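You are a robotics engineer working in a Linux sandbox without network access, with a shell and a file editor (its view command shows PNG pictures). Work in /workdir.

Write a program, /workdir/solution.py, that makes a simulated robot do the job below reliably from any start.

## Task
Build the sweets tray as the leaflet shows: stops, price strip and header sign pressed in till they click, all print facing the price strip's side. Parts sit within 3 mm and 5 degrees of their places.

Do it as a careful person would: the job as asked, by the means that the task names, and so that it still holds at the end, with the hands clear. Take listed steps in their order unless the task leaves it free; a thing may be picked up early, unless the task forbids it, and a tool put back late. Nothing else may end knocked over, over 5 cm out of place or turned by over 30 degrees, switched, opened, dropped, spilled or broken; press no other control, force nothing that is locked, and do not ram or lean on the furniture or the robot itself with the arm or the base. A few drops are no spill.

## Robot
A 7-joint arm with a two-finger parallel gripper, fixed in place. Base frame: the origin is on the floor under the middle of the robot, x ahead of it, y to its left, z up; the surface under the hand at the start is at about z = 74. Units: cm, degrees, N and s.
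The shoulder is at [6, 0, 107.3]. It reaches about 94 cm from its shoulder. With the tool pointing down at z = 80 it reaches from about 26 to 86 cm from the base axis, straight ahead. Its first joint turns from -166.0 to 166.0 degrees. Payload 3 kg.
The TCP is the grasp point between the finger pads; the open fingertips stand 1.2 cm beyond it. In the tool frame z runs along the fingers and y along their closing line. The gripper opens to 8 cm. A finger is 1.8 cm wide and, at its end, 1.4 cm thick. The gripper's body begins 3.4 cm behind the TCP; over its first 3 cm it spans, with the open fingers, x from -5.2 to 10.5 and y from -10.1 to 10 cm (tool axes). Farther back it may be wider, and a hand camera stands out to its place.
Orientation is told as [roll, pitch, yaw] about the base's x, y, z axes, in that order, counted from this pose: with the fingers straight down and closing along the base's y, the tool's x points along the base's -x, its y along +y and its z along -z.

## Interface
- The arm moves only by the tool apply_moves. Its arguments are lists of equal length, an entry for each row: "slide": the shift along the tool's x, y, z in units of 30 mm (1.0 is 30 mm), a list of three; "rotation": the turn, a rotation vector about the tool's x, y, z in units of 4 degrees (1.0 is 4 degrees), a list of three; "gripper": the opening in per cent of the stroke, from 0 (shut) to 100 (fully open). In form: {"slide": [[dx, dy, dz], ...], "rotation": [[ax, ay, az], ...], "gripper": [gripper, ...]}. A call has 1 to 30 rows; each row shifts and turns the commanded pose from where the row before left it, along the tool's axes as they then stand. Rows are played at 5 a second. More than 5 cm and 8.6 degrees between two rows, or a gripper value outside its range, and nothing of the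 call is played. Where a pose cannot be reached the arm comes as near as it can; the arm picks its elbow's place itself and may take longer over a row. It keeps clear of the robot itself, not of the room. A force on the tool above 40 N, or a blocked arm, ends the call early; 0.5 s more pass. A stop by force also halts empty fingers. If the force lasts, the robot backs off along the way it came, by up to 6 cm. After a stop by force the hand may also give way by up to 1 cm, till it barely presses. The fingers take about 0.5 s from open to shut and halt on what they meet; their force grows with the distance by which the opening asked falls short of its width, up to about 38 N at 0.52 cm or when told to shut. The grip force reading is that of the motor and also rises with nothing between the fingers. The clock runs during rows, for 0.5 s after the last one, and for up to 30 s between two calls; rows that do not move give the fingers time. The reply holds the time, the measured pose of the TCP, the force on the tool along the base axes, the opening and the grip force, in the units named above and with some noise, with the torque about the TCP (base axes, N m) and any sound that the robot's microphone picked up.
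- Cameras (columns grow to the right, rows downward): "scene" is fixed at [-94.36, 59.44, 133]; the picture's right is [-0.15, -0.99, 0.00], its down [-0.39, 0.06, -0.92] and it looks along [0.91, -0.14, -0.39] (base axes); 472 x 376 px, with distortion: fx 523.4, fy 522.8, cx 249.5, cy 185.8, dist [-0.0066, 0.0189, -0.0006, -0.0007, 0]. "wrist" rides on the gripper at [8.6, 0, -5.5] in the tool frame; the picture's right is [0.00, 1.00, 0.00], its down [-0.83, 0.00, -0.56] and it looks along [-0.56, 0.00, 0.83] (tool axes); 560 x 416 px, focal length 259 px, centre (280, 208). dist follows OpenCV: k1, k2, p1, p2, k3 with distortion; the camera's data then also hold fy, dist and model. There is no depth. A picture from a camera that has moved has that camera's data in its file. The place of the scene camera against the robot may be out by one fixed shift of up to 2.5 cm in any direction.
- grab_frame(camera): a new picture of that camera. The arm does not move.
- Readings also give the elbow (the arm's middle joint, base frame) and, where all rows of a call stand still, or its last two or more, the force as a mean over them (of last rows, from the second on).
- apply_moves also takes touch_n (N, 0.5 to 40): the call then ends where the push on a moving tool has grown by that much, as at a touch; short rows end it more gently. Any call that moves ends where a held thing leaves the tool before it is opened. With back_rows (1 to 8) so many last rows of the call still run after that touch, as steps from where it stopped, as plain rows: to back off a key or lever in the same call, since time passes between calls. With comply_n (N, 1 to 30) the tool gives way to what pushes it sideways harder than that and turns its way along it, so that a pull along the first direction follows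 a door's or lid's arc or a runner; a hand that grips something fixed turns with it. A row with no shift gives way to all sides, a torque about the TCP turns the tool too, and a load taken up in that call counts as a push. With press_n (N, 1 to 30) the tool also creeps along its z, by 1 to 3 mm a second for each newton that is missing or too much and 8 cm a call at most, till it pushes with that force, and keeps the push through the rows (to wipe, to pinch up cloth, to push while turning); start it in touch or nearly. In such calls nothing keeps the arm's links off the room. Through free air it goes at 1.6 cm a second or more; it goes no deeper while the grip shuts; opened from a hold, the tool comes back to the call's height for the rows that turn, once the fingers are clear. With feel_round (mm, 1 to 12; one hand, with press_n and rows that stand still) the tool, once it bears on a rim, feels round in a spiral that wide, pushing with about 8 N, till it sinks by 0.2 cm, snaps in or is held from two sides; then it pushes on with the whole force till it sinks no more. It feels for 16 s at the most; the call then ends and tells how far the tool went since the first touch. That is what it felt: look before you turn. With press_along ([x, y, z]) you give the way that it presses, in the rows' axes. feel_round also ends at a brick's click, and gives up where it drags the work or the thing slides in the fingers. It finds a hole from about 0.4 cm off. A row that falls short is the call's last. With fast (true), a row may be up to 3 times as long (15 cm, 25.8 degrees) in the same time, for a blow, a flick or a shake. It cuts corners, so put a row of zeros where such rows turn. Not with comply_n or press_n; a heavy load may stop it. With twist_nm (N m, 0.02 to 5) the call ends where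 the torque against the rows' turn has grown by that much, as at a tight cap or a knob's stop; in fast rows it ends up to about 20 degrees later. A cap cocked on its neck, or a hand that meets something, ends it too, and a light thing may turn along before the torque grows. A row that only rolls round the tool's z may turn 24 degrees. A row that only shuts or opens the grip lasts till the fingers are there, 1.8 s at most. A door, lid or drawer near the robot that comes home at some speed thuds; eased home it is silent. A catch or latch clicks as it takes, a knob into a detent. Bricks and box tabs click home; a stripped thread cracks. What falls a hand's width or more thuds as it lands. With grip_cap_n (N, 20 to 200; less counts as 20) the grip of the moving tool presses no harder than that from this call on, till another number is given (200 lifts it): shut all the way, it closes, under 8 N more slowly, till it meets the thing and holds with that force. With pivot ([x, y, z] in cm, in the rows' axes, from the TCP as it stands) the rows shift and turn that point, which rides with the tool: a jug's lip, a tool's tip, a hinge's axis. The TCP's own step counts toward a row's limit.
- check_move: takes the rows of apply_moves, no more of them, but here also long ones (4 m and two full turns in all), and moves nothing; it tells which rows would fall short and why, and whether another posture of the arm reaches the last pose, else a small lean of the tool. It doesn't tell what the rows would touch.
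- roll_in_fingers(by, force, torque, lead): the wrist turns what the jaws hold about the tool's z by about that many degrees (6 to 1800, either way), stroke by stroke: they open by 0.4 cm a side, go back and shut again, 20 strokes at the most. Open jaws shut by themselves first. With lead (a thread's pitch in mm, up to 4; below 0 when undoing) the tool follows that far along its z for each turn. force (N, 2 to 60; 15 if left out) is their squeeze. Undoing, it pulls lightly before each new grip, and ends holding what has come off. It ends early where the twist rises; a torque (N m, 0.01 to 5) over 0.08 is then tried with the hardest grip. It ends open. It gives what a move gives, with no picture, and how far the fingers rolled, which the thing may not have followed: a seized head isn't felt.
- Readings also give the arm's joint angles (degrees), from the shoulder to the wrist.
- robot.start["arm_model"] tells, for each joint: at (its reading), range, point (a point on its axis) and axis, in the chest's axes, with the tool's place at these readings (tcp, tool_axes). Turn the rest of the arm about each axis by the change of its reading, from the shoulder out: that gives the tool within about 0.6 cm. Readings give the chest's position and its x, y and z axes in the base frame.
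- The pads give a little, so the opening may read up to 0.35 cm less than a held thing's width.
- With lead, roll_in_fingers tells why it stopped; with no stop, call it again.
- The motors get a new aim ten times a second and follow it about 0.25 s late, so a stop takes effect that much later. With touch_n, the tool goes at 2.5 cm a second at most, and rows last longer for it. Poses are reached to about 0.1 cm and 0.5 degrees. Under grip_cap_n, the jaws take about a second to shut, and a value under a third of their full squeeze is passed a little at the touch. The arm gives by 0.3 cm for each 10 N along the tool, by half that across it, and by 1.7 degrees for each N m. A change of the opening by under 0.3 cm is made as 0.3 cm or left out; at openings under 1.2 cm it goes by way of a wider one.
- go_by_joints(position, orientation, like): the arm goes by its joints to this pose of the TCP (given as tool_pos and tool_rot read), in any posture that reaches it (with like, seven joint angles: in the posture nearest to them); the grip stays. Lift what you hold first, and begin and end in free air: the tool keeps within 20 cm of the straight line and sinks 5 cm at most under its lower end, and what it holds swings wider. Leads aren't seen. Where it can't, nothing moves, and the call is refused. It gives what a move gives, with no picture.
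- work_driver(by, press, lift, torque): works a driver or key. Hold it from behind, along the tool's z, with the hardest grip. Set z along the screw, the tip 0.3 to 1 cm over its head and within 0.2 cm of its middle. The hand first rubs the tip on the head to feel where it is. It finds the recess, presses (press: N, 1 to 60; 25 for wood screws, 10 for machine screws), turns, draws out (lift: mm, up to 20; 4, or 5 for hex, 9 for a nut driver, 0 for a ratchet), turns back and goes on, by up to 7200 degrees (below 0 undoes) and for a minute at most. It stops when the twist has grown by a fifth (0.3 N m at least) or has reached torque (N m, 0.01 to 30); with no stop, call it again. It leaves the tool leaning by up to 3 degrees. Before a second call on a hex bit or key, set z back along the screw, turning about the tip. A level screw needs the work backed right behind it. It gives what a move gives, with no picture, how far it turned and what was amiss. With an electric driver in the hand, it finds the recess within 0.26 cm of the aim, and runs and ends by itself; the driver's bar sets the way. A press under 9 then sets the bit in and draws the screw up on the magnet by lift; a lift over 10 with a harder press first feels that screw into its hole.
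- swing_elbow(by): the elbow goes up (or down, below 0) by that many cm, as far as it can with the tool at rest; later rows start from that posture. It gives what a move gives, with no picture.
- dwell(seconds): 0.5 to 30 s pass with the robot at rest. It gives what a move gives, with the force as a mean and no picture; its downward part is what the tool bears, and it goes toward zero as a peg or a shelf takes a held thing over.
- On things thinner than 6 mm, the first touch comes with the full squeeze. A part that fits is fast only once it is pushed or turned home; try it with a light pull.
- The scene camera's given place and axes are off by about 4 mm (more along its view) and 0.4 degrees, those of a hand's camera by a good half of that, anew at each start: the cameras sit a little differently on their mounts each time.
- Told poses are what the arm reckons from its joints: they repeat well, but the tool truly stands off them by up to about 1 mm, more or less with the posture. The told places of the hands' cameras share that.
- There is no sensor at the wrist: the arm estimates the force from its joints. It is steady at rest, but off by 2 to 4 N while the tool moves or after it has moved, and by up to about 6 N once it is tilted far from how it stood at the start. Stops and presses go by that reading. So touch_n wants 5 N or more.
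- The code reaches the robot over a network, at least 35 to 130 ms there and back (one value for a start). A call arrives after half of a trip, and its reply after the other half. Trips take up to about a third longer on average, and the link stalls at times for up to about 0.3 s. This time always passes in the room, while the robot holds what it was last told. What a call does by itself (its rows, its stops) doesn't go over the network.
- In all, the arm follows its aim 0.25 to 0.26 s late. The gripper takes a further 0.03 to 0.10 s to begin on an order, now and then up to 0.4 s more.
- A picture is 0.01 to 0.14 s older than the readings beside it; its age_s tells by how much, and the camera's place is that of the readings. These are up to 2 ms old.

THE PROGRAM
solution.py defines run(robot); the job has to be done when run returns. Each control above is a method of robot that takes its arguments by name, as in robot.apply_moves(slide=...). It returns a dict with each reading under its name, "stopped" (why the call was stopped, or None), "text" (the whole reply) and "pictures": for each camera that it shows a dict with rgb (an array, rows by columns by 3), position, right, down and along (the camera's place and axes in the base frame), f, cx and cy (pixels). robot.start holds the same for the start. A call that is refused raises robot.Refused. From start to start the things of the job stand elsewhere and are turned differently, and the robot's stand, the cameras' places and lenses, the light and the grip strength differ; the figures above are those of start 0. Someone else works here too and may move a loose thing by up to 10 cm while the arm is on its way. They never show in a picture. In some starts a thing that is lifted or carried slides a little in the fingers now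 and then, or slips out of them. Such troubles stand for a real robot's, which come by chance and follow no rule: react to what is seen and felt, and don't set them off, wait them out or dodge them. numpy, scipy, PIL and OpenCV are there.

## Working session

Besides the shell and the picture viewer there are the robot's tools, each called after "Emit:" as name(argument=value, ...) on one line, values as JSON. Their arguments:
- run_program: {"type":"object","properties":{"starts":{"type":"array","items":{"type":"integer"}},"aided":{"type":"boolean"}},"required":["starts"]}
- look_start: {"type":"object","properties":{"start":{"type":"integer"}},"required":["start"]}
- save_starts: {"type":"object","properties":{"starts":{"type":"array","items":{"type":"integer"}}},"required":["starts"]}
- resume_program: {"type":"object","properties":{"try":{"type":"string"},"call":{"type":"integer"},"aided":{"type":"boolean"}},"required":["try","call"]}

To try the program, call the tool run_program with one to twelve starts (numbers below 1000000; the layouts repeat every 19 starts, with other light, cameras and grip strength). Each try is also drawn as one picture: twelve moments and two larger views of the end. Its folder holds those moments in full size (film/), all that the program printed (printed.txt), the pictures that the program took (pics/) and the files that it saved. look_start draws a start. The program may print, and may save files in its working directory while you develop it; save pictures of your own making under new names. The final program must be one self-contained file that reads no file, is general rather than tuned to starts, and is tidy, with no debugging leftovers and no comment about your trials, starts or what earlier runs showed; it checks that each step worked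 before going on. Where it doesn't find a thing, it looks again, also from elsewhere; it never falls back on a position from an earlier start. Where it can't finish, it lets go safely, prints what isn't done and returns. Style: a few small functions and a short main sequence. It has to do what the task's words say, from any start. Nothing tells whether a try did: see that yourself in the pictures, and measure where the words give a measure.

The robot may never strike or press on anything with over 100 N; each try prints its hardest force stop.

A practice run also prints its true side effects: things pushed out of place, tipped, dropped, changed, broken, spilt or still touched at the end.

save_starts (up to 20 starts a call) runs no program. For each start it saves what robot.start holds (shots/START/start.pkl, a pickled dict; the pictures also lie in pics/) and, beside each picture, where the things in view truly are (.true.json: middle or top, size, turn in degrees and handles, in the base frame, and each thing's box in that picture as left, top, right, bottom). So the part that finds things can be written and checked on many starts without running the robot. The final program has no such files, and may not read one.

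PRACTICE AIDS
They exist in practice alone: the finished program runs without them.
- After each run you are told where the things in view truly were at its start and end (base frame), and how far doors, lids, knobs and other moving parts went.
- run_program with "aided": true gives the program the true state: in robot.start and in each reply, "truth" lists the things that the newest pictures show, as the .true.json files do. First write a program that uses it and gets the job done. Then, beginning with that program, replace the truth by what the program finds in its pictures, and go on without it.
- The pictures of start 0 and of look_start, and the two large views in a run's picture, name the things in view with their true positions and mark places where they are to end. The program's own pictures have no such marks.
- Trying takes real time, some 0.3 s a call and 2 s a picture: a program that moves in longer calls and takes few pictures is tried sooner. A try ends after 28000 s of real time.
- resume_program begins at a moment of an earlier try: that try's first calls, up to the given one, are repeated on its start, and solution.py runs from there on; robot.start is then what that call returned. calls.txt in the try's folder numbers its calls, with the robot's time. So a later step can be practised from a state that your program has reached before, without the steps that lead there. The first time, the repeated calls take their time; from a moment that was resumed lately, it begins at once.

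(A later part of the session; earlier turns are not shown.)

```bash
cd /workdir && cat src/b_wfind.py src/c_arm.py
```

```text
# ---------------------------------------------------------------- finding things

# Hues as (log red/green, log blue/green) against the table top, and the brightness bands of the greys.
HUES = [("wood", 0, 0), ("plain", -0.12, 0.22), ("blue", -0.35, 0.58), ("teal", -0.65, 0.27),
        ("green", -0.45, -0.14), ("green", -0.8, -0.28), ("yellow", 0.05, -0.5), ("yellow", 0.08, -1.2),
        ("orange", 0.32, -0.06), ("orange", 0.5, -0.45), ("orange", 0.68, -0.9), ("red", 0.7, 0.25),
        ("red", 1.2, 0.3), ("purple", 0.12, 0.8)]
GREYS = {"white": (-0.3, 9), "grey": (-1.1, 0.2), "black": (-9, -0.35)}
PAINTS = {"base": "white", "leaflet": "white", "header": "purple", "strip": "red", "narrow rail": "black",
          "wide rail": "grey", "pusher": "orange", "carton": "orange", "stop": "teal", "yellow tag": "yellow",
          "green tag": "green", "blue tag": "blue", "divider": "white"}
COUNTS = {"pusher": 3, "stop": 3, "divider": 4}
# Where a thing shows its paint, if not all over.
PATCHES = {"leaflet": Shape([block(42, 2, 0, 0.5, 0, 1.3)], step=0.8), "carton": Shape([block(20, 0.4, 7, 9.5)])}
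CELL, CORNER, GRID = 0.5, np.array([-30.0, -90.0]), (300, 400)


def tints(image):
    logs = np.log(image.clip(0) + 8)
    return np.stack([logs[..., 0] - logs[..., 1], logs[..., 2] - logs[..., 1], logs.mean(-1)], -1)


def table_tint(views):
    """The tint of the wooden top, against which all colours are judged."""
    pixels, tint = np.concatenate([tints(view.image[::4, ::4]).reshape(-1, 3) for view in views]), [0.17, -0.3]
    for _ in range(4):
        tint = np.median(pixels[np.linalg.norm(pixels[:, :2] - tint[:2], axis=1) < 0.1], 0)
    return tint


def sort_paints(image, wood):
    """A mask of the picture for each paint."""
    red, blue, light = np.moveaxis(tints(image) - wood, -1, 0)
    nearest = np.argmin([(red - a) ** 2 + (blue - b) ** 2 for _, a, b in HUES], 0)
    masks = {name: np.isin(nearest, [k for k, hue in enumerate(HUES) if hue[0] == name]) for name, _, _ in HUES}
    masks.update({name: masks["plain"] & (light > low) & (light < high) for name, (low, high) in GREYS.items()})
    masks["black"] |= masks["wood"] & (light < -0.9)
    masks["any"] = masks["black"] | ~masks["wood"]
    return masks


def cells_of(points):
    index = ((points[..., :2] - CORNER) / CELL).round().astype(int).clip(0, np.array(GRID) - 1)
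    return index[..., 0], index[..., 1]


def explained(view, paint, known):
    """A mask of the picture where the hand or a known thing may account for that paint."""
    return view.covered([t for t in known if paint in (PAINTS[t.name], "any", *GREYS)], hand=True)


def votes(views, paint, known, heights):
    """For each cell over the table, the share of the pictures in which it lies before that paint."""
    tally = np.zeros((len(heights), *GRID, 2), np.float32)
    for view in views:
        taken = explained(view, paint, known)
        hit = view.paints[paint] & ~taken
        counts = np.dstack([hit, hit | ~(taken | view.covered(known))]).astype(np.float32)
        lens = np.c_[[view.focal, 0, 0], [0, view.focal, 0], np.r_[view.centre, 1]] @ inv(view.pose)[:3]
        for layer, height in zip(tally, heights):
            plane = np.array([[0, CELL, CORNER[0]], [CELL, 0, CORNER[1]], [0, 0, TABLE + height], [0, 0, 1]])
            layer += cv2.warpPerspective(counts, lens @ plane, GRID[::-1], flags=cv2.INTER_LINEAR | cv2.WARP_INVERSE_MAP)
    return tally[..., 0] / (tally[..., 1] + 0.4)


def table_top(views):
    """A mask of the cells that lie on the table."""
    wood = cv2.morphologyEx((votes(views, "wood", [], [0])[0] > 0.55).astype(np.uint8), cv2.MORPH_OPEN, np.ones((7, 7)))
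    outlines = [c for c in cv2.findContours(wood, cv2.RETR_EXTERNAL, cv2.CHAIN_APPROX_SIMPLE)[0] if cv2.contourArea(c) > 600]
    return cv2.fillConvexPoly(np.zeros(GRID, np.uint8), cv2.convexHull(np.concatenate(outlines)), 1) > 0


def stencil(shape, rest):
    """Points of a resting shape that should show its paint, points round it that should not, and their weights.

    The points round it lie below the table: they are looked up in a last layer, the least vote of each column.
    """
    random = np.random.default_rng(0)
    point, _, m, n = shape.edges.swapaxes(0, 1)
    inner = np.r_[point - 0.2 * unit(m + n), (shape.skin - 0.15 * shape.normals)[~shape.printed][::4]]
    inner = random.choice(apply(rest, inner[shape.distance(inner) < 0]), 160)
    wide = (apply(rest, shape.corners)[:, None] * [1, 1, 0] + disc(1.0, 0, 0, -CELL, 8)).reshape(-1, 3)
    ring = wide[ConvexHull(wide[:, :2]).vertices]
    outer = np.concatenate([spread(a, b, 0.3) for a, b in zip(ring, np.roll(ring, 1, 0))])
    return np.r_[inner, random.choice(outer, 100)], np.repeat([1 / 160, -0.7 / 100], [160, 100])


def rate(volume, points, weights, cells, yaws):
    """How well the stencil matches at each yaw in each of the cells."""
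    layer = np.floor(points[:, 2] / CELL).astype(int) % len(volume)
    scores = []
    for yaw in yaws:
        x, y = (apply(turn(Z, yaw), points)[:, :2] / CELL).round().astype(int).T
        index = (cells @ [GRID[1], 1])[:, None] + (layer * GRID[0] + x) * GRID[1] + y
        scores.append(volume.take(index, mode="clip") @ weights)
    return np.array(scores)


def peaks(volume, shape, rest):
    """The likeliest places of a resting shape in the votes, as (score, pose), each up to four ways round."""
    points, weights = stencil(shape, rest)
    stride = 1 if shape.radius < 15 else 2
    cells = np.argwhere(cv2.dilate(volume[:-1].max(0), np.ones((3, 3)))[::stride, ::stride] > 0.4) * stride
    rough, found = rate(volume, points[::2], weights[::2], cells, range(0, 360, 9)).max(0), []
    for _ in range(4):
        if len(cells) and rough.max() > 0.2:
            best = cells[rough.argmax()]
            rough[np.linalg.norm(cells - best, axis=1) < 8] = 0
            near, yaws = best + box(range(-5, 6), range(-5, 6), [0])[:, :2].astype(int), np.arange(0, 360, 2)
            scores = rate(volume, points, weights, near, yaws)
            left = scores.max(1)
            while left.max() > 0.75 * scores.max() > 0:
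                k = left.argmax()
                found.append((left[k], shift(CORNER + CELL * near[scores[k].argmax()], TABLE) @ turn(Z, yaws[k]) @ rest))
                left[np.abs((yaws - yaws[k] + 180) % 360 - 180) < 70] = -1
    return found


def resting_guesses(thing, views, known, area):
    """Likely poses of a thing that stands on the table or, if it is a stop, lies there."""
    patch = PATCHES.get(thing.name, thing.shape)
    rests = [np.eye(4)] + [rest for rest in patch.rests if thing.kind == "stop" and rest[2, 1] > 0.9]
    heights = np.arange(CELL / 2, patch.high[2] + 1, CELL)
    volume = votes(views, "any" if thing.riders else PAINTS[thing.name], known, heights)
    volume = np.concatenate([volume * area, volume.min(0, keepdims=True)])
    found = sorted((peak for rest in rests for peak in peaks(volume, patch, rest)), key=lambda peak: -peak[0])
    return [pose for score, pose in found[:24] if score > 0.75 * found[0][0]]


def overlap_meter(thing, views, known):
    """A function that tells, for many turns and middles of the thing, how much of its paint each accounts for."""
    shape, paint, maps = thing.shape, PAINTS[thing.name], []
    index = np.random.default_rng(0).choice(np.flatnonzero(~shape.printed), 100)
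    skin, normals = (shape.skin[index] - shape.middle).astype(np.float32), shape.normals[index].astype(np.float32)
    for view in views:
        alike = [t for t in known if PAINTS[t.name] == paint or {PAINTS[t.name], paint} <= set(GREYS)]
        gain = np.where(view.paints[paint], ~view.covered(alike, hand=True), -1).astype(np.float32)
        maps.append((np.pad(cv2.blur(gain, (3, 3))[::2, ::2], 1), np.pad(view.depth(known), 1)))

    def overlap(turns, middles):
        axes, middles = turns.as_matrix().astype(np.float32), middles.astype(np.float32)
        points = skin @ axes.swapaxes(1, 2) + middles[:, None]
        total = -len(views) * (points[..., 2] < TABLE - 0.2).sum(1).astype(float)
        for view, (gain, depth) in zip(views, maps):
            eye = view.pose.astype(np.float32)
            local = (points - eye[:3, 3]) @ eye[:3, :3]
            pixels = (local[..., :2] / local[..., 2:].clip(1) * view.focal + view.centre.astype(np.float32)) / 2 + 1.5
            at = tuple(pixels[..., 1 - k].astype(int).clip(0, size - 1) for k, size in enumerate(gain.shape))
            facing = (np.einsum("nd,ndk->nk", unit(eye[:3, 3] - middles), axes) @ normals.T).clip(0)
            total += (facing * gain[at] * (local[..., 2] < depth[at] + 0.3)).sum(1)
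        return total
    return overlap


def tumbled_guesses(thing, views, known, area):
    """Likely poses of a part that may lie anyhow: random ones, bred till they cover its paint in the pictures."""
    random, overlap = np.random.default_rng(len(known)), overlap_meter(thing, views, known)
    volume = votes(views, PAINTS[thing.name], known, np.arange(0.5, 11)) * area
    layer, *cell = np.unravel_index(random.choice(volume.size, 24000, p=unit_sum(volume.ravel() ** 4.0)), volume.shape)
    middles = np.c_[CORNER + CELL * np.transpose(cell), TABLE + 0.5 + layer]
    turns = Rotation.from_quat(random.normal(size=(len(middles), 4)))
    best = np.argsort(-overlap(turns, middles))[:160]
    turns, middles = turns[best], middles[best]
    for scale in np.geomspace(1.5, 0.12, 14):
        parent = np.repeat(np.arange(len(middles)), 30)
        noise = random.normal(size=(len(parent), 6)) * (random.random((len(parent), 6)) < 0.5) * scale
        noise[::30] = 0
        arms = np.hypot(*(np.roll(thing.shape.high - thing.shape.low, k) / 2 for k in (1, 2)))
        turns, middles = turns[parent] * Rotation.from_rotvec(noise[:, 3:] / arms), middles[parent] + turns[parent].apply(noise[:, :3])
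        scores = overlap(turns, middles).reshape(-1, 30)
        best = (30 * np.arange(len(scores)) + scores.argmax(1))[np.argsort(-scores.max(1))[:int(0.88 * len(scores))]]
        turns, middles = turns[best], middles[best]
    poses = []
    for rotation, middle in zip(turns, middles):
        pose = shift(middle) @ turn(rotation.as_rotvec(degrees=True)) @ shift(-thing.shape.middle)
        if all(np.greater(apart(pose, other), (0.8, 12)).any() for other in poses):
            poses.append(pose)
    return poses[:14]


def unit_sum(weights):
    return (weights + 1e-12) / (weights + 1e-12).sum()


def flips(shape, pose):
    """The pose turned half round each of the shape's axes."""
    return [pose @ about(shape.middle, turn(axis, 180)) for axis in (X, Y, Z)]


def evidence(thing, views, scene):
    """The shares of the thing's faces and edges that the pictures bear out.

    The edges are judged for each of its axes apart, and the worst counts.
    """
    painted, lines, scene = [np.zeros(0)], np.zeros((2, 3)), scene + thing.group
    for view, part in itertools.product(views, thing.group):
        index = view.edges(part, scene)
        points, faces = view.faces(part, scene)
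        if len(index) > 3 and len(faces) > 3:
            column, row = view.project(points).round().astype(int).T
            painted.append(view.paints[PAINTS[part.name]][row, column] != part.shape.printed[faces])
            _, slope, offset, contrast = view.measure(part, index, 0.25)
            slack = np.maximum(0.8, 0.08 * np.linalg.norm(slope, axis=1))
            match = (contrast / 10).clip(0, 1) * np.exp(-0.5 * (offset / slack) ** 2)
            lines += np.array([match, np.ones(len(match))]) @ (unit(slope) @ thing.pose[:3, :3]) ** 2
    painted = np.concatenate(painted)
    return painted.sum() / (len(painted) + 1), ((lines[0] + lines[0].sum() / (lines[1].sum() + 1)) / (lines[1] + 1)).min()


def stands_out(thing, views, scene):
    """The share of the pixels round the thing that are not of its paint."""
    rim = []
    for view in views:
        inner = cv2.dilate(view.covered(thing.group).astype(np.uint8), np.ones((3, 3)))
        ring = (cv2.dilate(inner, np.ones((7, 7))) > inner) & ~explained(view, PAINTS[thing.name], scene)
        rim.append(~view.paints[PAINTS[thing.name]][ring])
    return np.concatenate(rim + [[False, True]]).mean()


def showing(thing, view, scene):
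    """How well a picture shows the thing: the share of it in plain sight, less with distance."""
    share = np.mean([len(view.edges(part, scene)) / len(part.shape.edges) for part in thing.group[:3]])
    return share * 30 / max(20, np.linalg.norm(view.pose[:3, 3] - thing.middle))


Fit = collections.namedtuple("Fit", "score paint edges pose")


def fit(thing, pose, views, scene, give, reaches=REACHES, frame=None):
    """Tries the thing in a pose: aligns it to the pictures that show it best, and judges the outcome."""
    before = pose if thing.pose is None else thing.pose
    thing.put(pose)
    if len(views) > 5:
        views = sorted(views, key=lambda view: -showing(thing, view, scene))[:5]
    align([thing], views, scene, give, reaches, frame)
    paint, edges = evidence(thing, views, scene)
    outcome = Fit(paint + edges + stands_out(thing, views, scene), paint, edges, thing.pose)
    thing.put(before)
    return outcome


def best_of(fits):
    return max(fits, key=lambda outcome: outcome.score, default=None)


def sunk(shape, pose, scene):
    """How deep a shape in this pose reaches into the table or into one of the things."""
    points = apply(pose, shape.cloud)
    return max([TABLE - points[:, 2].min()] + [-t.shape.distance(apply(inv(t.pose), points)).min() for t in scene])


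def settled(shape, pose):
    """The nearest pose in which the shape rests on the bare table."""
    rest = max(shape.rests, key=lambda rest: rest[2, :3] @ pose[2, :3])
    level = turn(Rotation.align_vectors([Z], [pose[:3, :3] @ rest[2, :3]])[0].as_rotvec(degrees=True))
    pose = about(apply(pose, shape.middle), level) @ pose
    return shift(0, 0, TABLE - apply(pose, shape.corners)[:, 2].min()) @ pose


def detect(thing, views, known, area, hints=None):
    """Looks in an area for the thing, apart from the known ones. Gives its pose, or None.

    With hints, a list of poses that are worth a try, it may lie anyhow.
    """
    reaches = REACHES * (2.6 if thing.name in PATCHES or thing.riders else 1.3)
    fits = [fit(thing, pose, views, known, ON_TABLE, reaches) for pose in resting_guesses(thing, views, known, area)]
    if hints is not None:
        fits += [fit(thing, pose, views, known, NUDGED) for pose in hints]
        free = [fit(thing, pose, views, known, FREE) for pose in hints + tumbled_guesses(thing, views, known, area)]
        free = [fit(thing, f.pose, views, known, FREE) for f in sorted(free, key=lambda f: -f.score)[:5]]
        free += [fit(thing, pose, views, known, FREE) for pose in flips(thing.shape, best_of(free).pose)]
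        for outcome in free:
            flat = settled(thing.shape, outcome.pose)
            if np.less(apart(flat, outcome.pose), (1.0, 15)).all():
                fits.append(fit(thing, flat, views, known, ON_TABLE))
            fits.append(outcome._replace(score=outcome.score - 0.1))
        fits = [outcome for outcome in fits if sunk(thing.shape, outcome.pose, known) < 0.4]
    best = best_of(f for f in fits if thing.name in PATCHES or f.paint > 0.55 and f.edges > 0.22)
    log('  detect', thing.name, len(fits), best and np.array(best[:3]))  #dev
    return best and best.pose

# ---------------------------------------------------------------- the arm

DOWN = np.diag([-1.0, 1.0, -1.0, 1.0])
SHOULDER = np.array([6.0, 0.0, 0.0])
TOUCH, FIRM = 7, 15
STRIDE = 1.5


def pose_from(place):
    """The tool's pose at (bearing, radius, height, lean, side lean, spin) round the shoulder."""
    bearing, radius, height, lean, side_lean, spin = place
    return (shift(SHOULDER) @ turn(Z, bearing) @ shift(radius, 0, height)
            @ turn([side_lean, -lean, 0]) @ turn(Z, spin) @ DOWN)


def place_from(poses):
    """The reverse of pose_from, with the spin in the range of the last joint."""
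    x, y, height = np.moveaxis(poses[..., :3, 3] - SHOULDER, -1, 0)
    bearing = np.arctan2(y, x)
    rest = Rotation.from_rotvec(-bearing[..., None] * Z) * Rotation.from_matrix((poses @ DOWN)[..., :3, :3])
    _, _, qz, qw = np.moveaxis(rest.as_quat(), -1, 0)
    spin = (np.degrees(2 * np.arctan2(qz, qw)) + 135) % 360 - 135
    swing = (rest * Rotation.from_rotvec(-spin[..., None] * Z, degrees=True)).as_rotvec(degrees=True)
    return np.stack([np.degrees(bearing), np.hypot(x, y), height, -swing[..., 1], swing[..., 0], spin], -1)


def line(a, b, step=1.0):
    """Poses along the straight way from a to b, without a."""
    distance, angle = apart(a, b)
    count = int(max(distance, angle / 2) / step) + 1
    return [shift((b - a)[:3, 3] * k / count) @ a @ turn(rotvec(inv(a) @ b), k / count)
            for k in range(1, count + 1)]


def sweep(a, b, inward):
    """Poses along the way round the shoulder from a to b, bent inward by so many cm."""
    start, end = place_from(a), place_from(b)
    change = np.abs(end - start)
    length = max(np.hypot(change[0] * 1.3, change[1] + 2.5 * abs(inward)), change[[0, 3, 4, 5]].sum() / 2)
    return np.array([pose_from(start + (end - start) * part - [0, inward * np.sin(np.pi * part), 0, 0, 0, 0])
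                     for part in np.linspace(0, 1, int(length / STRIDE) + 2)])


class Joints:
    """The arm's kinematics, for many poses at once."""

    def __init__(self, start):
        model, chest = start["arm_model"], np.array(start["chest position"])
        self.zero, self.points = np.array(model["at"]), np.array(model["point"]) + chest
        self.axes, (self.low, self.high) = unit(np.array(model["axis"])), np.array(model["range"]).T
        self.tool = shift(model["tcp"] + chest)
        self.tool[:3, :3] = Rotation.from_matrix(np.array(model["tool_axes"]).T).as_matrix()

    def forward(self, angles):
        """The tool's poses, and a point on each joint's axis and its direction."""
        chain, points, axes = np.tile(np.eye(4), (len(angles), 1, 1)), [], []
        for point, axis, change in zip(self.points, self.axes, (angles - self.zero).T):
            points.append(chain[:, :3, :3] @ point + chain[:, :3, 3])
            axes.append(chain[:, :3, :3] @ axis)
            link = np.tile(np.eye(4), (len(angles), 1, 1))
            link[:, :3, :3] = Rotation.from_rotvec(change[:, None] * axis, degrees=True).as_matrix()
            link[:, :3, 3] = point - link[:, :3, :3] @ point
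            chain = chain @ link
        return chain @ self.tool, np.stack(points, 1), np.stack(axes, 1)

    def solve(self, poses):
        """Joint angles with the elbow up, and whether they reach the poses."""
        bearing, radius, _, _, _, spin = place_from(poses).T
        angles = np.tile([0.0, 20.0, 0.0, 110.0, 0.0, 45.0, 0.0], (len(poses), 1))
        angles[:, 0], angles[:, 3], angles[:, 6] = bearing, 190 - 1.6 * radius, -spin
        weights = np.array([1, 1, 0.3, 1, 1, 1, 1])
        for _ in range(16):
            tool, points, axes = self.forward(angles)
            error = np.c_[(poses - tool)[:, :3, 3] / 30, np.radians(rotvec(poses @ inv(tool)))]
            jacobian = np.concatenate([np.cross(axes, tool[:, None, :3, 3] - points) / 30, axes], 2) * weights[:, None]
            gram = jacobian.swapaxes(1, 2) @ jacobian + 1e-3 * np.eye(6)
            step = np.degrees(jacobian @ np.linalg.solve(gram, error[..., None]))[..., 0] * weights
            angles += step / np.maximum(1, np.abs(step).max(1, keepdims=True) / 25)
        return angles, np.abs(error).max(1) < 2e-3

    def slack(self, poses):
        """By how many degrees each pose stays clear of the joints' limits and of a flat wrist or elbow."""
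        angles, reached = self.solve(np.array(poses))
        low = np.maximum(self.low + 3, [-999, -999, -999, 30, -120, 8, -999])
        high = np.minimum(self.high - 3, [999, 999, 999, 999, 120, 999, 999])
        return np.where(reached, np.minimum(angles - low, high - angles).min(1), -99)


class Arm:
    """Plays tool poses as rows and keeps the newest readings."""

    def __init__(self, robot):
        self.robot, self.reading, self.opening, self.clicks = robot, robot.start, 8.0, 0

    @property
    def pose(self):
        pose = shift(self.reading["tool_pos"])
        pose[:3, :3] = Rotation.from_euler("xyz", self.reading["tool_rot"], degrees=True).as_matrix()
        return pose @ DOWN

    @property
    def width(self):
        return self.reading["width"]

    def call(self, control, **arguments):
        try:
            self.reading = getattr(self.robot, control)(**arguments)
        except self.robot.Refused as refusal:
            raise Trouble(f"{control} was refused: {refusal}")
        self.clicks += any(sound in self.reading["text"].partition("heard")[2] for sound in ("snap", "click"))

    def play(self, poses, **options):
        """Runs through the poses, a row for each. Tells why it stopped early, if it did."""
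        steps = [inv(a) @ b for a, b in zip([self.pose] + poses, poses)]
        for first in range(0, len(steps), 30):
            rows = steps[first:first + 30]
            self.call("apply_moves", slide=[(row[:3, 3] / 3).tolist() for row in rows],
                      rotation=[(rotvec(row) / 4).tolist() for row in rows],
                      gripper=[float(np.clip(self.opening / 8 * 100, 0, 100))] * len(rows), **options)
            if self.reading["stopped"]:
                return self.reading["stopped"]
        return None

    def follow(self, poses, pace=4.0, **options):
        """Follows a close-set way at up to pace cm a row, with a soft start and end."""
        poses = [self.pose] + poses
        gaps = [apart(a, b) for a, b in zip(poses, poses[1:])]
        run = np.cumsum([0] + [max(distance / pace, angle / 7.5) + 1e-6 for distance, angle in gaps])
        speeds = np.minimum(1, 0.4 * np.arange(1, int(run[-1] + 3) + 1))
        marks = np.cumsum(np.minimum(speeds, speeds[::-1]))
        rows = []
        for index in np.interp(marks * run[-1] / marks[-1], run, np.arange(len(run))):
            k = min(int(index), len(poses) - 2)
            a, b, part = poses[k], poses[k + 1], index - k
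            rows.append(shift((b - a)[:3, 3] * part) @ a @ turn(rotvec(inv(a) @ b), part))
        return self.play(rows + rows[-1:], **options)

    def go(self, goal, pace=2.0, **options):
        return self.follow(line(self.pose, goal), pace, **options)

    def lift(self, height, pace=2.0, **options):
        return self.go(shift(0, 0, height) @ self.pose, pace, **options)

    def feel(self, waypoints, pace=0.5, touch=TOUCH):
        """Feels its way through the poses, with a rest at each. Tells whether it met something."""
        rows = [row for a, b in zip([self.pose] + waypoints, waypoints) for row in line(a, b, pace) + [b]]
        return bool(self.play(rows, touch_n=touch))

    def lower(self, goal, *onward, **options):
        """Gets exactly above the goal, then feels its way down to it and onward."""
        return self.feel([shift(0, 0, (self.pose - goal)[2, 3]) @ goal, goal, *onward], **options)

    def feel_round(self):
        """Searches for a slot with the held part, which bears on its rim."""
        self.play([self.pose] * 4, press_n=FIRM, feel_round=3, press_along=(-self.pose[2, :3]).tolist())
        log('  feel round', self.reading['contact_force'], self.reading['text'].split('\n')[12:])  #dev

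    def ease(self):
        """Takes a downward push off the tool."""
        if self.reading["contact_force"][2] > TOUCH:
            self.lift(0.03 * self.reading["contact_force"][2], 0.3)

    def grip(self, opening):
        self.opening = opening
        self.play([self.pose] * 3)

    def raise_elbow(self):
        """Undoes the sideways drift of the elbow."""
        if abs(self.reading["joint angles"][2]) > 15:
            self.call("swing_elbow", by=20)
```

```bash
cd /workdir && cat src/d_plan.py
```

```text
# ---------------------------------------------------------------- grips and room for the hand

TIP = box((-0.95, 0.95), (0, 1.4), (-0.45, 1.22))
STEM = np.r_[box((-0.95, 0.95), (0, 1.4), [-0.45]), box((-1.05, 1.05), (0, 2.55), (-2.2, -3.5))]
CAMERA = np.array([[x, y, z] for x, z in ((9.56, -4.9), (10.96, -6.9), (7.5, -6.2), (9.0, -8.6)) for y in (-2, 2)])
BODY = Shape([np.r_[box((-2.0, 2.0), (-9.4, 9.4), [-3.4]), box((-2.3, 2.3), (-10.1, 10.1), [-4.3]),
                    box((-3.2, 3.2), (-10.3, 10.3), (-7, -10.5))],
              CAMERA, box((0, 9), (-1.2, 1.2), (-7, -9)), box((-5.3, 0), (-2.5, 2.5), (-4.5, -10.5)),
              np.r_[disc(5.2, 0, 0, -10.5), disc(5.6, 0, 0, -26)]], step=2.0)
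JAW = Shape([TIP, STEM], step=1.0)
PAD = box(np.linspace(-0.9, 0.9, 10), [0], np.linspace(-0.5, 1.2, 10))
BACK = shift(0, 0, -6.5)


def mirrored(places, axis):
    return np.unique(np.r_[places, np.multiply(places, 1 - 2 * axis)] + 0.0, axis=0)


# Where each part can be pinched: the closing axis, the width there, and places for the TCP.
PINCHES = {
    "wide rail": [(Y, 4.1, mirrored(box((2.2, 4.8, 9.2, 11.9), [0], (1.6, 2.0, -0.3)), X)),
                  (Z, 1.58, mirrored(box((2.2, 11.9), (-1.5, 1.5), [0.79]), X))],
    "narrow rail": [(Y, 2.0, mirrored(box((2.2, 4.8, 9.2, 11.9), [0], (2.0, -0.3)), X)),
                    (Z, 1.58, mirrored(box((2.2, 11.9), (-0.9, 0.9), [0.79]), X))],
    "strip": [(Y, 2.2, mirrored(box((0, 3.5, 7, 12.1), [0], (2.1, 2.35, -0.2)), X)),
              (Z, 1.78, mirrored(box((3.5, 11.9), (-0.8, 0.8), [0.89]), X))],
    "pusher": [(Y, 0.54, box((-1, 0, 1), [3.0], [5.15])), (X, 3.95, box([0], [3.0], (3.2, 4.6))),
               (X, 2.4, np.r_[box([0], (-5.3, -3, -1, 5.6), [1.9]), box([0], (-5.3, 0), [0.5])]),
               (Z, 1.7, box((-0.8, 0.8), (-3.5, -0.5), [0.85]))],
    "divider": [(X, 0.3, mirrored(box([0], (0, 2, 4, 5.4), (4.2, 5.3)), Y)),
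                (Z, 0.8, box((-1.93, -1.65, 1.65, 1.93), (-3.3, 0, 3.3), [0.4]))],
    "stop": [(Y, 0.33, box((-1.5, 0, 1.5), [0], [3.6])),
             (X, 5.0, mirrored([[0, 1.33, 3.2], [0, 0.87, 1.0], [0, 1.12, 1.0], [0, 1.26, 2.2], [0, 0, 3.3]], Y))],
    "tag": [(X, 4.6, box([0], (-1.1, 0, 1.1), (0.6, 1.8, 3.2))), (Y, 1.2, box((-1.3, 0, 1.3), [0], (0.6, 1.8, 3.0))),
            (Z, 3.6, box((-1.2, 0, 1.2), (-1.1, 1.1), [1.8]))],
    "header": [(Y, 0.42, np.r_[box((-5, -2.5, 0, 2.5, 5), [0], [9.4]), box((-5.3, 5.3), [0], (4.5, 7))]),
               (Z, 1.4, box((-4.8, 0, 4.8), (-1.85, -1.55, 1.55, 1.85), [0.7]))],
}
SYMMETRIC = ("narrow rail", "divider", "stop", "strip")
NEVER = 1e3
Grips = collections.namedtuple("Grips", "poses widths weakness")
Move = collections.namedtuple("Move", "cost thing grip skew goal")


def fingers_gap(points, opening):
    """How far points in the tool's frame lie from the fingers."""
    return JAW.distance(np.c_[points[:, 0], np.abs(points[:, 1]) - opening / 2, points[:, 2]]).min(initial=9)


def list_grips(kind):
    """All grips on a kind of part: the tool's poses in the part's frame, the widths, and costs for a weak hold."""
    shape, grips = SHAPES[kind], []
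    for axis, width, places in PINCHES[kind]:
        across = turn(np.cross(Y, axis), 90) @ DOWN
        for place, angle in itertools.product(places, range(-176 + 10 * int(axis[2]), 180, 16)):
            for pose in (shift(place) @ turn(axis, angle) @ across @ turn(Z, flip) for flip in (0, 180)):
                pads = [shape.distance(apply(pose, PAD + side * (width / 2 - 0.05) * Y)) < 0 for side in (-1, 1)]
                touch, points = min(pad.mean() for pad in pads), apply(inv(pose), shape.cloud)
                if touch > 0.025 and fingers_gap(points, width + 0.2) > 0.03 and BODY.distance(points).min() > 0.5:
                    lever = np.linalg.norm(((place - shape.middle) * (1 - axis))[:2])
                    grips.append((pose, width, 0.3 / np.sqrt(touch) + 0.2 * lever))
    return Grips(*map(np.array, zip(*grips)))


def skewed(tools, skew):
    """The tool poses turned about the vertical through their TCPs."""
    turned = turn(Z, skew) @ tools
    turned[..., :3, 3] = tools[..., :3, 3]
    return turned


def cloud_of(things):
    return np.concatenate([apply(thing.pose, thing.shape.cloud) for thing in things] + [np.zeros((0, 3))])


def near(points, centre, reach):
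    return points[((points - centre) ** 2).sum(1) < reach ** 2]


def heights_of(tools, openings):
    """How high the fingers and the hand's body stay above the table at these tool poses."""
    up, level = tools[:, 2, :3], tools[:, 2, 3] - TABLE
    fingers = (np.c_[up[:, 0], -np.abs(up[:, 1]), up[:, 2]] @ JAW.corners.T).min(1) - np.abs(up[:, 1]) * openings / 2
    return level + fingers, level + (up @ BODY.corners.T).min(1)


def gaps_at(tool, opening, obstacles):
    """How far the fingers and the hand's body stay from the obstacles at a tool pose."""
    points = apply(inv(tool), obstacles)
    points = points[((points > BODY.low - 2) & (points < np.r_[BODY.high[:2], 1.3] + 2)).all(1)]
    return fingers_gap(near(points, 0, opening / 2 + 6), opening), BODY.distance(points).min(initial=9)


def covered_up(shape, pose, obstacles, depth=0.2):
    """Whether an obstacle is in the way of a part that rises from this pose."""
    points = near(obstacles, apply(pose, shape.middle), shape.radius + 5)
    return any(shape.distance(apply(inv(pose), points - rise * Z)).min(initial=9) < -depth for rise in (0.7, 1.5, 3, 5))


def least_opening(width, skew=0):
    return np.clip(width + (3.2 if skew else 0.6), 1.3, 8.0)


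def terrain(obstacles, margin):
    """The height of the table and the obstacles on it over each cell, widened by the margin."""
    heights = np.full(GRID, TABLE, np.float32)
    np.maximum.at(heights, cells_of(obstacles), obstacles[:, 2])
    return cv2.dilate(heights, cv2.getStructuringElement(cv2.MORPH_ELLIPSE, (2 * round(margin / CELL) + 1,) * 2))


class Planner:
    """Chooses grips that suit both ends of a move, and ways between them."""

    def __init__(self, joints):
        self.joints = joints
        self.grips = {kind: list_grips(kind) for kind in PINCHES}

    def costs(self, tools, openings, obstacles):
        """What each tool pose costs: its lean, and want of room and of reach; NEVER if it cannot be."""
        costs, openings = np.full(len(tools), NEVER), np.broadcast_to(openings, len(tools))
        lean, tilt = np.degrees(np.arccos(np.clip(-tools[:, 2, 2], -1, 1))), np.abs(tools[:, 2, 1])
        fingers, body = heights_of(tools, openings)
        index = np.flatnonzero((lean < 70) & (tilt < 0.75) & (fingers > 0.08) & (body > 0.35))
        if len(index):
            slack = self.joints.slack(np.r_[tools[index], shift(0, 0, 9) @ tools[index]]).reshape(2, -1).min(0)
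            for k, slack in zip(index[slack > 0], slack[slack > 0]):
                points = near(obstacles, tools[k, :3, 3], 30)
                beside, above = gaps_at(tools[k], openings[k], points)
                if beside > 0.08 and above > 0.35 and min(gaps_at(tools[k] @ BACK, openings[k], points)) > 0.08:
                    costs[k] = (lean[k] / 25 + max(0, 15 - slack) / 8 + 4 * max(0, 0.7 - beside) + max(0, 1.5 - above))
        return costs

    def grip_costs(self, thing, pose, others, skew=0):
        """What each grip costs on the thing in this pose. Fingers that come askew turn the part as they shut."""
        grips, obstacles = self.grips[thing.kind], cloud_of(others + [thing] * bool(skew))
        if covered_up(thing.shape, pose, cloud_of(t for t in others if not t.seated and t.name != "base")):
            return np.full(len(grips.poses), NEVER)
        tools = skewed(pose @ grips.poses, skew)
        costs = self.costs(tools, least_opening(grips.widths, skew), obstacles) + grips.weakness + abs(skew) / 10
        for k in np.flatnonzero(costs < NEVER) if skew else ():
            costs[k] += NEVER * covered_up(thing.shape, tools[k] @ inv(grips.poses[k]), cloud_of(others), -0.2)
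        return costs

    def first_move(self, thing, goals, stages, others, skews=(0,)):
        """The first move of the cheapest way to one of the goals, by the stages if need be."""
        picks = np.array([self.grip_costs(thing, thing.pose, others, skew) for skew in skews])
        if picks.min() >= NEVER or not goals:
            return Move(NEVER, thing, None, 0, None)
        table = np.array([self.grip_costs(thing, pose, others) for pose in goals + stages])
        hops = np.array([(row + table).min(1) + 3 for row in table])
        rest = np.where(np.arange(len(table)) < len(goals), 0, NEVER)
        for _ in range(3):
            rest = np.minimum(rest, (hops + rest).min(1))
        total = picks.min(0) + table + rest[:, None] + 3
        goal, grip = np.unravel_index(total.argmin(), total.shape)
        return Move(total.min(), thing, grip, skews[picks[:, grip].argmin()], (goals + stages)[goal])

    def way(self, start, goal, opening, obstacles, table, load=None):
        """A free way round the shoulder that ends as low over the goal as is safe.

        A load, given by its points in the tool's frame, is kept low and over bare table where it can be.
        """
        margin, floor, slope = (2.2, TABLE + 13, 0.2) if load is None else (1.5, TABLE, 0.7)
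        ground, jaw = terrain(obstacles, margin), JAW.cloud + opening / 2 * Y
        carried = np.r_[jaw, jaw * [1, -1, 1]] if load is None else np.r_[jaw, jaw * [1, -1, 1], load]
        ways = []
        for inward in (0, 7, -7, 14, -14, 22):
            tools = sweep(start, goal, inward)
            needs = []
            for points in (carried, BODY.cloud):
                points = points @ tools[:, :3, :3].swapaxes(1, 2) + tools[:, None, :3, 3] * [1, 1, 0]
                needs.append((ground[cells_of(points)] - points[..., 2]).max(1) + margin)
            need = np.max(needs, 0)
            end = max(need[-1], goal[2, 3])
            need[0], need[-1] = max(need[0], start[2, 3]), end
            need[1:-1] = need[1:-1].clip(floor)
            run = np.abs(np.subtract.outer(*[np.arange(len(tools))] * 2)) * STRIDE
            tools[:, 2, 3] = (need - slope * (run - 2.5).clip(0)).max(1)
            cost = len(tools) + 0.15 * (tools[:, 2, 3] - TABLE).sum()
            if load is not None:
                below = cells_of(tools[:, :3, :3] @ load.mean(0) + tools[:, :3, 3])
                cost += (terrain(obstacles, 4)[below] > TABLE).sum() + 8 * (~table[below]).sum()
            ways.append((cost, tools, shift(0, 0, end - goal[2, 3]) @ goal))
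        for _, tools, end in sorted(ways, key=lambda way: way[0]):
            if self.joints.slack(np.r_[tools[1::2], [end]]).min() > -1:
                return line(start, tools[0]), list(tools[1:]), line(tools[-1], end)
        raise Trouble("no free way for the hand")
```

```bash
cd /workdir && cat src/e_bench.py
```

```text
# ---------------------------------------------------------------- keeping track of the table

# The leaflet's steps: for each part its name, its seat's x and y on the base, and its height over the deck.
STEPS = [
    [("wide rail", 0, WIDE_Y, 0), ("narrow rail", 0, NARROW_Y, 0)],
    [("pusher", x, LANE_Y, 0) for x in LANES],
    [("divider", x, LANE_Y, 0) for x in WALLS],
    [("stop", x, STOP_Y, 0.5) for x in LANES],
    [("strip", 0, STRIP_Y, 0)],
    [(f"{colour} tag", x, STRIP_Y, 0.8) for colour, x in zip(("yellow", "green", "blue"), LANES)],
    [("header", 0, HEADER_Y, 0)],
]
CLICKING = ("stop", "strip", "header")
POINTS = np.moveaxis(np.indices(GRID), 0, -1) * CELL + CORNER
RADII = np.linalg.norm(POINTS - SHOULDER[:2], axis=-1)


def seats_of(place):
    """The poses on the base that fill a place."""
    name, x, y, height = place
    return [shift(x, y, DECK + height) @ turn(Z, angle) for angle in ((0, 180) if name in SYMMETRIC else (0,))]


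def along_table(thing, pose):
    """The pose nearest to the given one that the thing can get to by sliding and turning on the table."""
    slide = (apply(pose, thing.shape.middle) - thing.middle) * [1, 1, 0]
    return shift(slide) @ about(thing.middle, turn(Z, rotvec(pose @ inv(thing.pose))[2])) @ thing.pose


def borne_out(outcome):
    return outcome.paint + outcome.edges > 1.0 and outcome.edges > 0.35


class Bench:
    """Knows where the things are, and keeps that up to date with the hand camera."""

    def __init__(self, robot):
        self.arm, self.planner = Arm(robot), Planner(Joints(robot.start))
        self.lost = [Thing(name) for name in PAINTS for _ in range(COUNTS.get(name, 1))]
        self.base, self.loose, self.sought, self.table = self.lost[0], [], set(), None
        self.held = self.hold = self.first_hold = None

    def things(self, *but):
        return [thing for thing in self.base.group * (self.base not in self.lost) + self.loose if thing not in but]

    def obstacles(self):
        """Points of all things, also of lost ones where they were last."""
        return cloud_of(self.things() + [part for t in self.lost if t.pose is not None for part in t.group])

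    def open(self, places):
        return [place for place in places if place not in [part.seated for part in self.base.riders]]

    def seat(self, thing, place, seat):
        self.forget(thing)
        self.base.riders[thing], thing.seated, thing.pose = seat, place, self.base.pose @ seat

    def forget(self, thing):
        self.lost, self.loose = ([other for other in group if other is not thing] for group in (self.lost, self.loose))
        self.base.riders.pop(thing, None)
        self.sought.discard(thing)
        thing.seated = None

    def lose(self, thing):
        log('LOST', thing.name)  #dev
        self.forget(thing)
        self.lost.append(thing)

    def found(self, thing, pose):
        """Notes where a thing is; a part that sits in an open seat counts as seated."""
        self.forget(thing)
        thing.put(pose)
        self.loose += [thing] * (thing is not self.base)
        for place, seat in self.open_seats(thing):
            if np.less(apart(self.base.pose @ seat, pose), (0.35, 4)).all():
                self.seat(thing, place, seat)
        log('  found', thing.name, told(thing), thing.seated, wrong(thing))  #dev

    def open_seats(self, thing):
        places = self.open(sum(STEPS, [])) if self.base not in self.lost else []
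        return [(place, seat) for place in places if place[0] == thing.name for seat in seats_of(place)]

    def travel(self, goal):
        """Brings the hand to the goal, or as low over it as is safe."""
        load = self.held and apply(self.hold, self.held.shape.cloud[::2])
        up, across, down = self.planner.way(self.arm.pose, goal, self.arm.opening, self.obstacles(), self.table, load)
        log('travel', np.round(place_from(goal)), 'top', round(max(p[2, 3] for p in across) - TABLE, 1), 'end', round(down[-1][2, 3] - goal[2, 3], 1))  #dev
        for poses, pace in ((up, 2.5), (across, 3.5 if self.held else 4.8), (down, 2.5)):
            if np.greater(apart(self.arm.pose, poses[-1]), (0.6, 1.5)).any() and self.arm.follow(poses, pace):
                raise Trouble("the arm was stopped on its way")
        self.arm.raise_elbow()
        if np.greater(apart(self.arm.pose, down[-1]), (1.0, 3)).any():
            raise Trouble("the arm did not get to its pose")

    def snap(self):
        reply = self.arm.robot.grab_frame(camera="wrist")
        view = View(reply["pictures"]["wrist"], self.arm.pose, self.arm.width)
        keep(self, reply, view)  #dev
        return view

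    def visit(self, places):
        """Takes a picture from each of the places (bearing, radius, height, spin) that the hand can get to."""
        views = []
        for bearing, radius, height, spin in places:
            goal = pose_from([bearing, radius, height, 0, 0, spin])
            if self.planner.joints.slack([goal])[0] > 0:
                self.travel(goal)
                views.append(self.snap())
        return views

    def overview(self, bearings):
        bearings = sorted(bearings, reverse=bool(place_from(self.arm.pose)[0] > np.mean(bearings)))
        return self.visit([(b, 36, 112, 0) for b in bearings] + [(b, 58, 110, 0) for b in bearings[::-1]])

    def circle(self, point, height):
        """Pictures of a point from four sides."""
        bearing, radius = place_from(shift(point) @ DOWN)[:2]
        spins = sorted((-80, 0, 80, 170), reverse=bool(place_from(self.arm.pose)[5] > 45))
        return self.visit([(bearing, np.clip(radius - 2, 34, 76 - 0.3 * (height - 88)), height, spin) for spin in spins])

    def detect(self, thing, views, area, tumbled=True):
        """Looks for a thing in the pictures, and notes it as found or lost."""
        hints = [self.base.pose @ seat for _, seat in self.open_seats(thing)] + [thing.pose] * (thing.pose is not None)
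        area = area & self.table & ((RADII < 100) | (thing.name == "carton"))
        pose = detect(thing, views, self.things(thing), area, hints if tumbled and thing.kind in PINCHES else None)
        if pose is not None:
            self.found(thing, pose)
        elif thing not in self.lost:
            self.lose(thing)

    def survey(self):
        """Finds all things and calibrates the camera on them."""
        views = self.overview(range(-40, 86, 25))
        View.wood = table_tint(views)
        self.table = table_top(views)
        for thing in self.lost[:]:
            self.detect(thing, views, True, tumbled=False)
        if self.base not in self.lost:
            views += self.circle(self.base.middle, 96)
        parts = [thing for thing in self.things() if thing.name not in PATCHES]
        align(parts, views, self.things(), ON_TABLE, np.r_[REACHES, REACHES[3:]], calibrate=True)
        log('mount', View.mount[:3, 3], rotvec(View.mount))  #dev

    def inspect(self, thing):
        """Finds out from close by, and from all sides, just how a part lies."""
        views = self.circle(thing.middle, thing.middle[2] + 13)
        self.track(views, but=thing)
        self.detect(thing, views, np.linalg.norm(POINTS - thing.middle[:2], axis=-1) < thing.shape.radius + 4)

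    def search(self, needed):
        """Looks for the parts that are newly lost or needed now: round where each was last, then everywhere."""
        for thing in [t for t in self.lost if t.name in needed or t.name not in PATCHES and t not in self.sought]:
            for wide in (False, True):
                if thing in self.lost and (wide or thing.pose is not None):
                    views = self.overview(range(-78, 123, 25)) if wide else self.circle(thing.middle, 102)
                    self.track(views)
                    self.detect(thing, views, wide or np.linalg.norm(POINTS - thing.middle[:2], axis=-1) < 25)
                    if thing in self.loose:
                        self.inspect(thing)
            self.sought.update([thing] * (thing in self.lost))

    def track(self, views, wanted=None, but=None):
        """Updates the things that show well in the pictures; those that are gone count as lost."""
        for thing in self.things(but, *self.base.riders):
            scene = self.things(thing) + [self.held] * bool(self.held)
            good = [view for view in views if showing(thing, view, scene + [thing]) > (0.06 if thing is wanted else 0.25)]
            if good and thing.name not in PATCHES:
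                outcome = fit(thing, thing.pose, good, scene, NUDGED)
                note(thing, outcome, showing(thing, good[0], scene + [thing]), thing is wanted)  #dev
                if borne_out(outcome):
                    thing.put(along_table(thing, outcome.pose))
                elif outcome.paint + outcome.edges < (0.95 if thing is wanted else 0.75):
                    self.lose(thing)

    def watch_load(self, view):
        """Fits the held part to the picture, and looks further if it seems to have slid in the fingers."""
        tool, scene, held = self.arm.pose, self.things(), self.held

        def attempt(drop, angle, give, handicap):
            start = shift(0, 0, -drop) @ tool @ turn(Y, angle) @ self.first_hold
            outcome = fit(held, start, [view], scene, give, REACHES[2:], tool)
            return outcome._replace(score=outcome.score - handicap - 0.01 * apart(outcome.pose, tool @ self.first_hold)[1])

        best = first = attempt(0, 0, IN_HAND, 0)
        if best.edges < 0.85:
            best = best_of([best] + [attempt(drop, 0, IN_HAND, 0.2) for drop in np.arange(0.2, 1.7, 0.2)])
        if best.score < 2.1 or best.edges < 0.55:
            angles = np.arange(-8, 9) * 20 / max(held.shape.radius, 5)
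            best = best_of([best] + [attempt(drop, angle, SLIPPED, 0.45) for drop in (0, 0.6) for angle in angles])
        log('  in hand', offset(tool @ self.first_hold, best.pose, tool), np.array(first[:3]), ('SLID', np.array(best[:3])) if best is not first else '', 'w', self.arm.width, wrong(held, best.pose))  #dev
        held.pose, self.hold = best.pose, inv(tool) @ best.pose
        if best is not first:
            self.first_hold = self.hold

    def look(self, wanted=None):
        """Takes a picture and updates what it shows, also how the held part sits in the hand."""
        view = self.snap()
        if self.held:
            self.watch_load(view)
        self.track([view], wanted)
        if wanted in self.lost:
            raise Trouble(f"the {wanted.name} is not where it was")
        return view

    def check(self, part, views):
        """Whether the pictures show a seated part in its seat."""
        outcome = fit(part, part.pose, views, self.things(part), NUDGED)
        log('  check', part.name, offset(part.pose, outcome.pose, part.pose), np.array(outcome[:3]))  #dev
        return borne_out(outcome) and np.less(apart(outcome.pose, part.pose), (0.3, 4)).all()

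    def stages(self, thing, rests):
        """Poses at free spots of the table in which the part could be set down."""
        free = np.ones(GRID, np.uint8)
        free[cells_of(self.obstacles())] = 0
        inside = cv2.distanceTransform(self.table.astype(np.uint8), cv2.DIST_L2, 3) * CELL
        room = np.minimum(cv2.distanceTransform(free, cv2.DIST_L2, 3) * CELL, 2 * (inside - 2)) - thing.shape.radius
        merit = (np.minimum(room, 11) - 0.3 * np.maximum(np.abs(RADII - 58) - 10, 0)
                 - 0.06 * np.linalg.norm(POINTS - thing.middle[:2], axis=-1))
        merit[(room < 1.5) | (np.abs(RADII - 56) > 18)] = -NEVER
        poses = []
        for _ in range(2):
            if merit.max() > -NEVER:
                spot = POINTS[np.unravel_index(merit.argmax(), GRID)]
                merit[np.linalg.norm(POINTS - spot, axis=-1) < 20] = -NEVER
                poses += [shift(spot, TABLE) @ turn(Z, yaw) @ rest for yaw in range(0, 360, 45) for rest in rests]
        return poses
```

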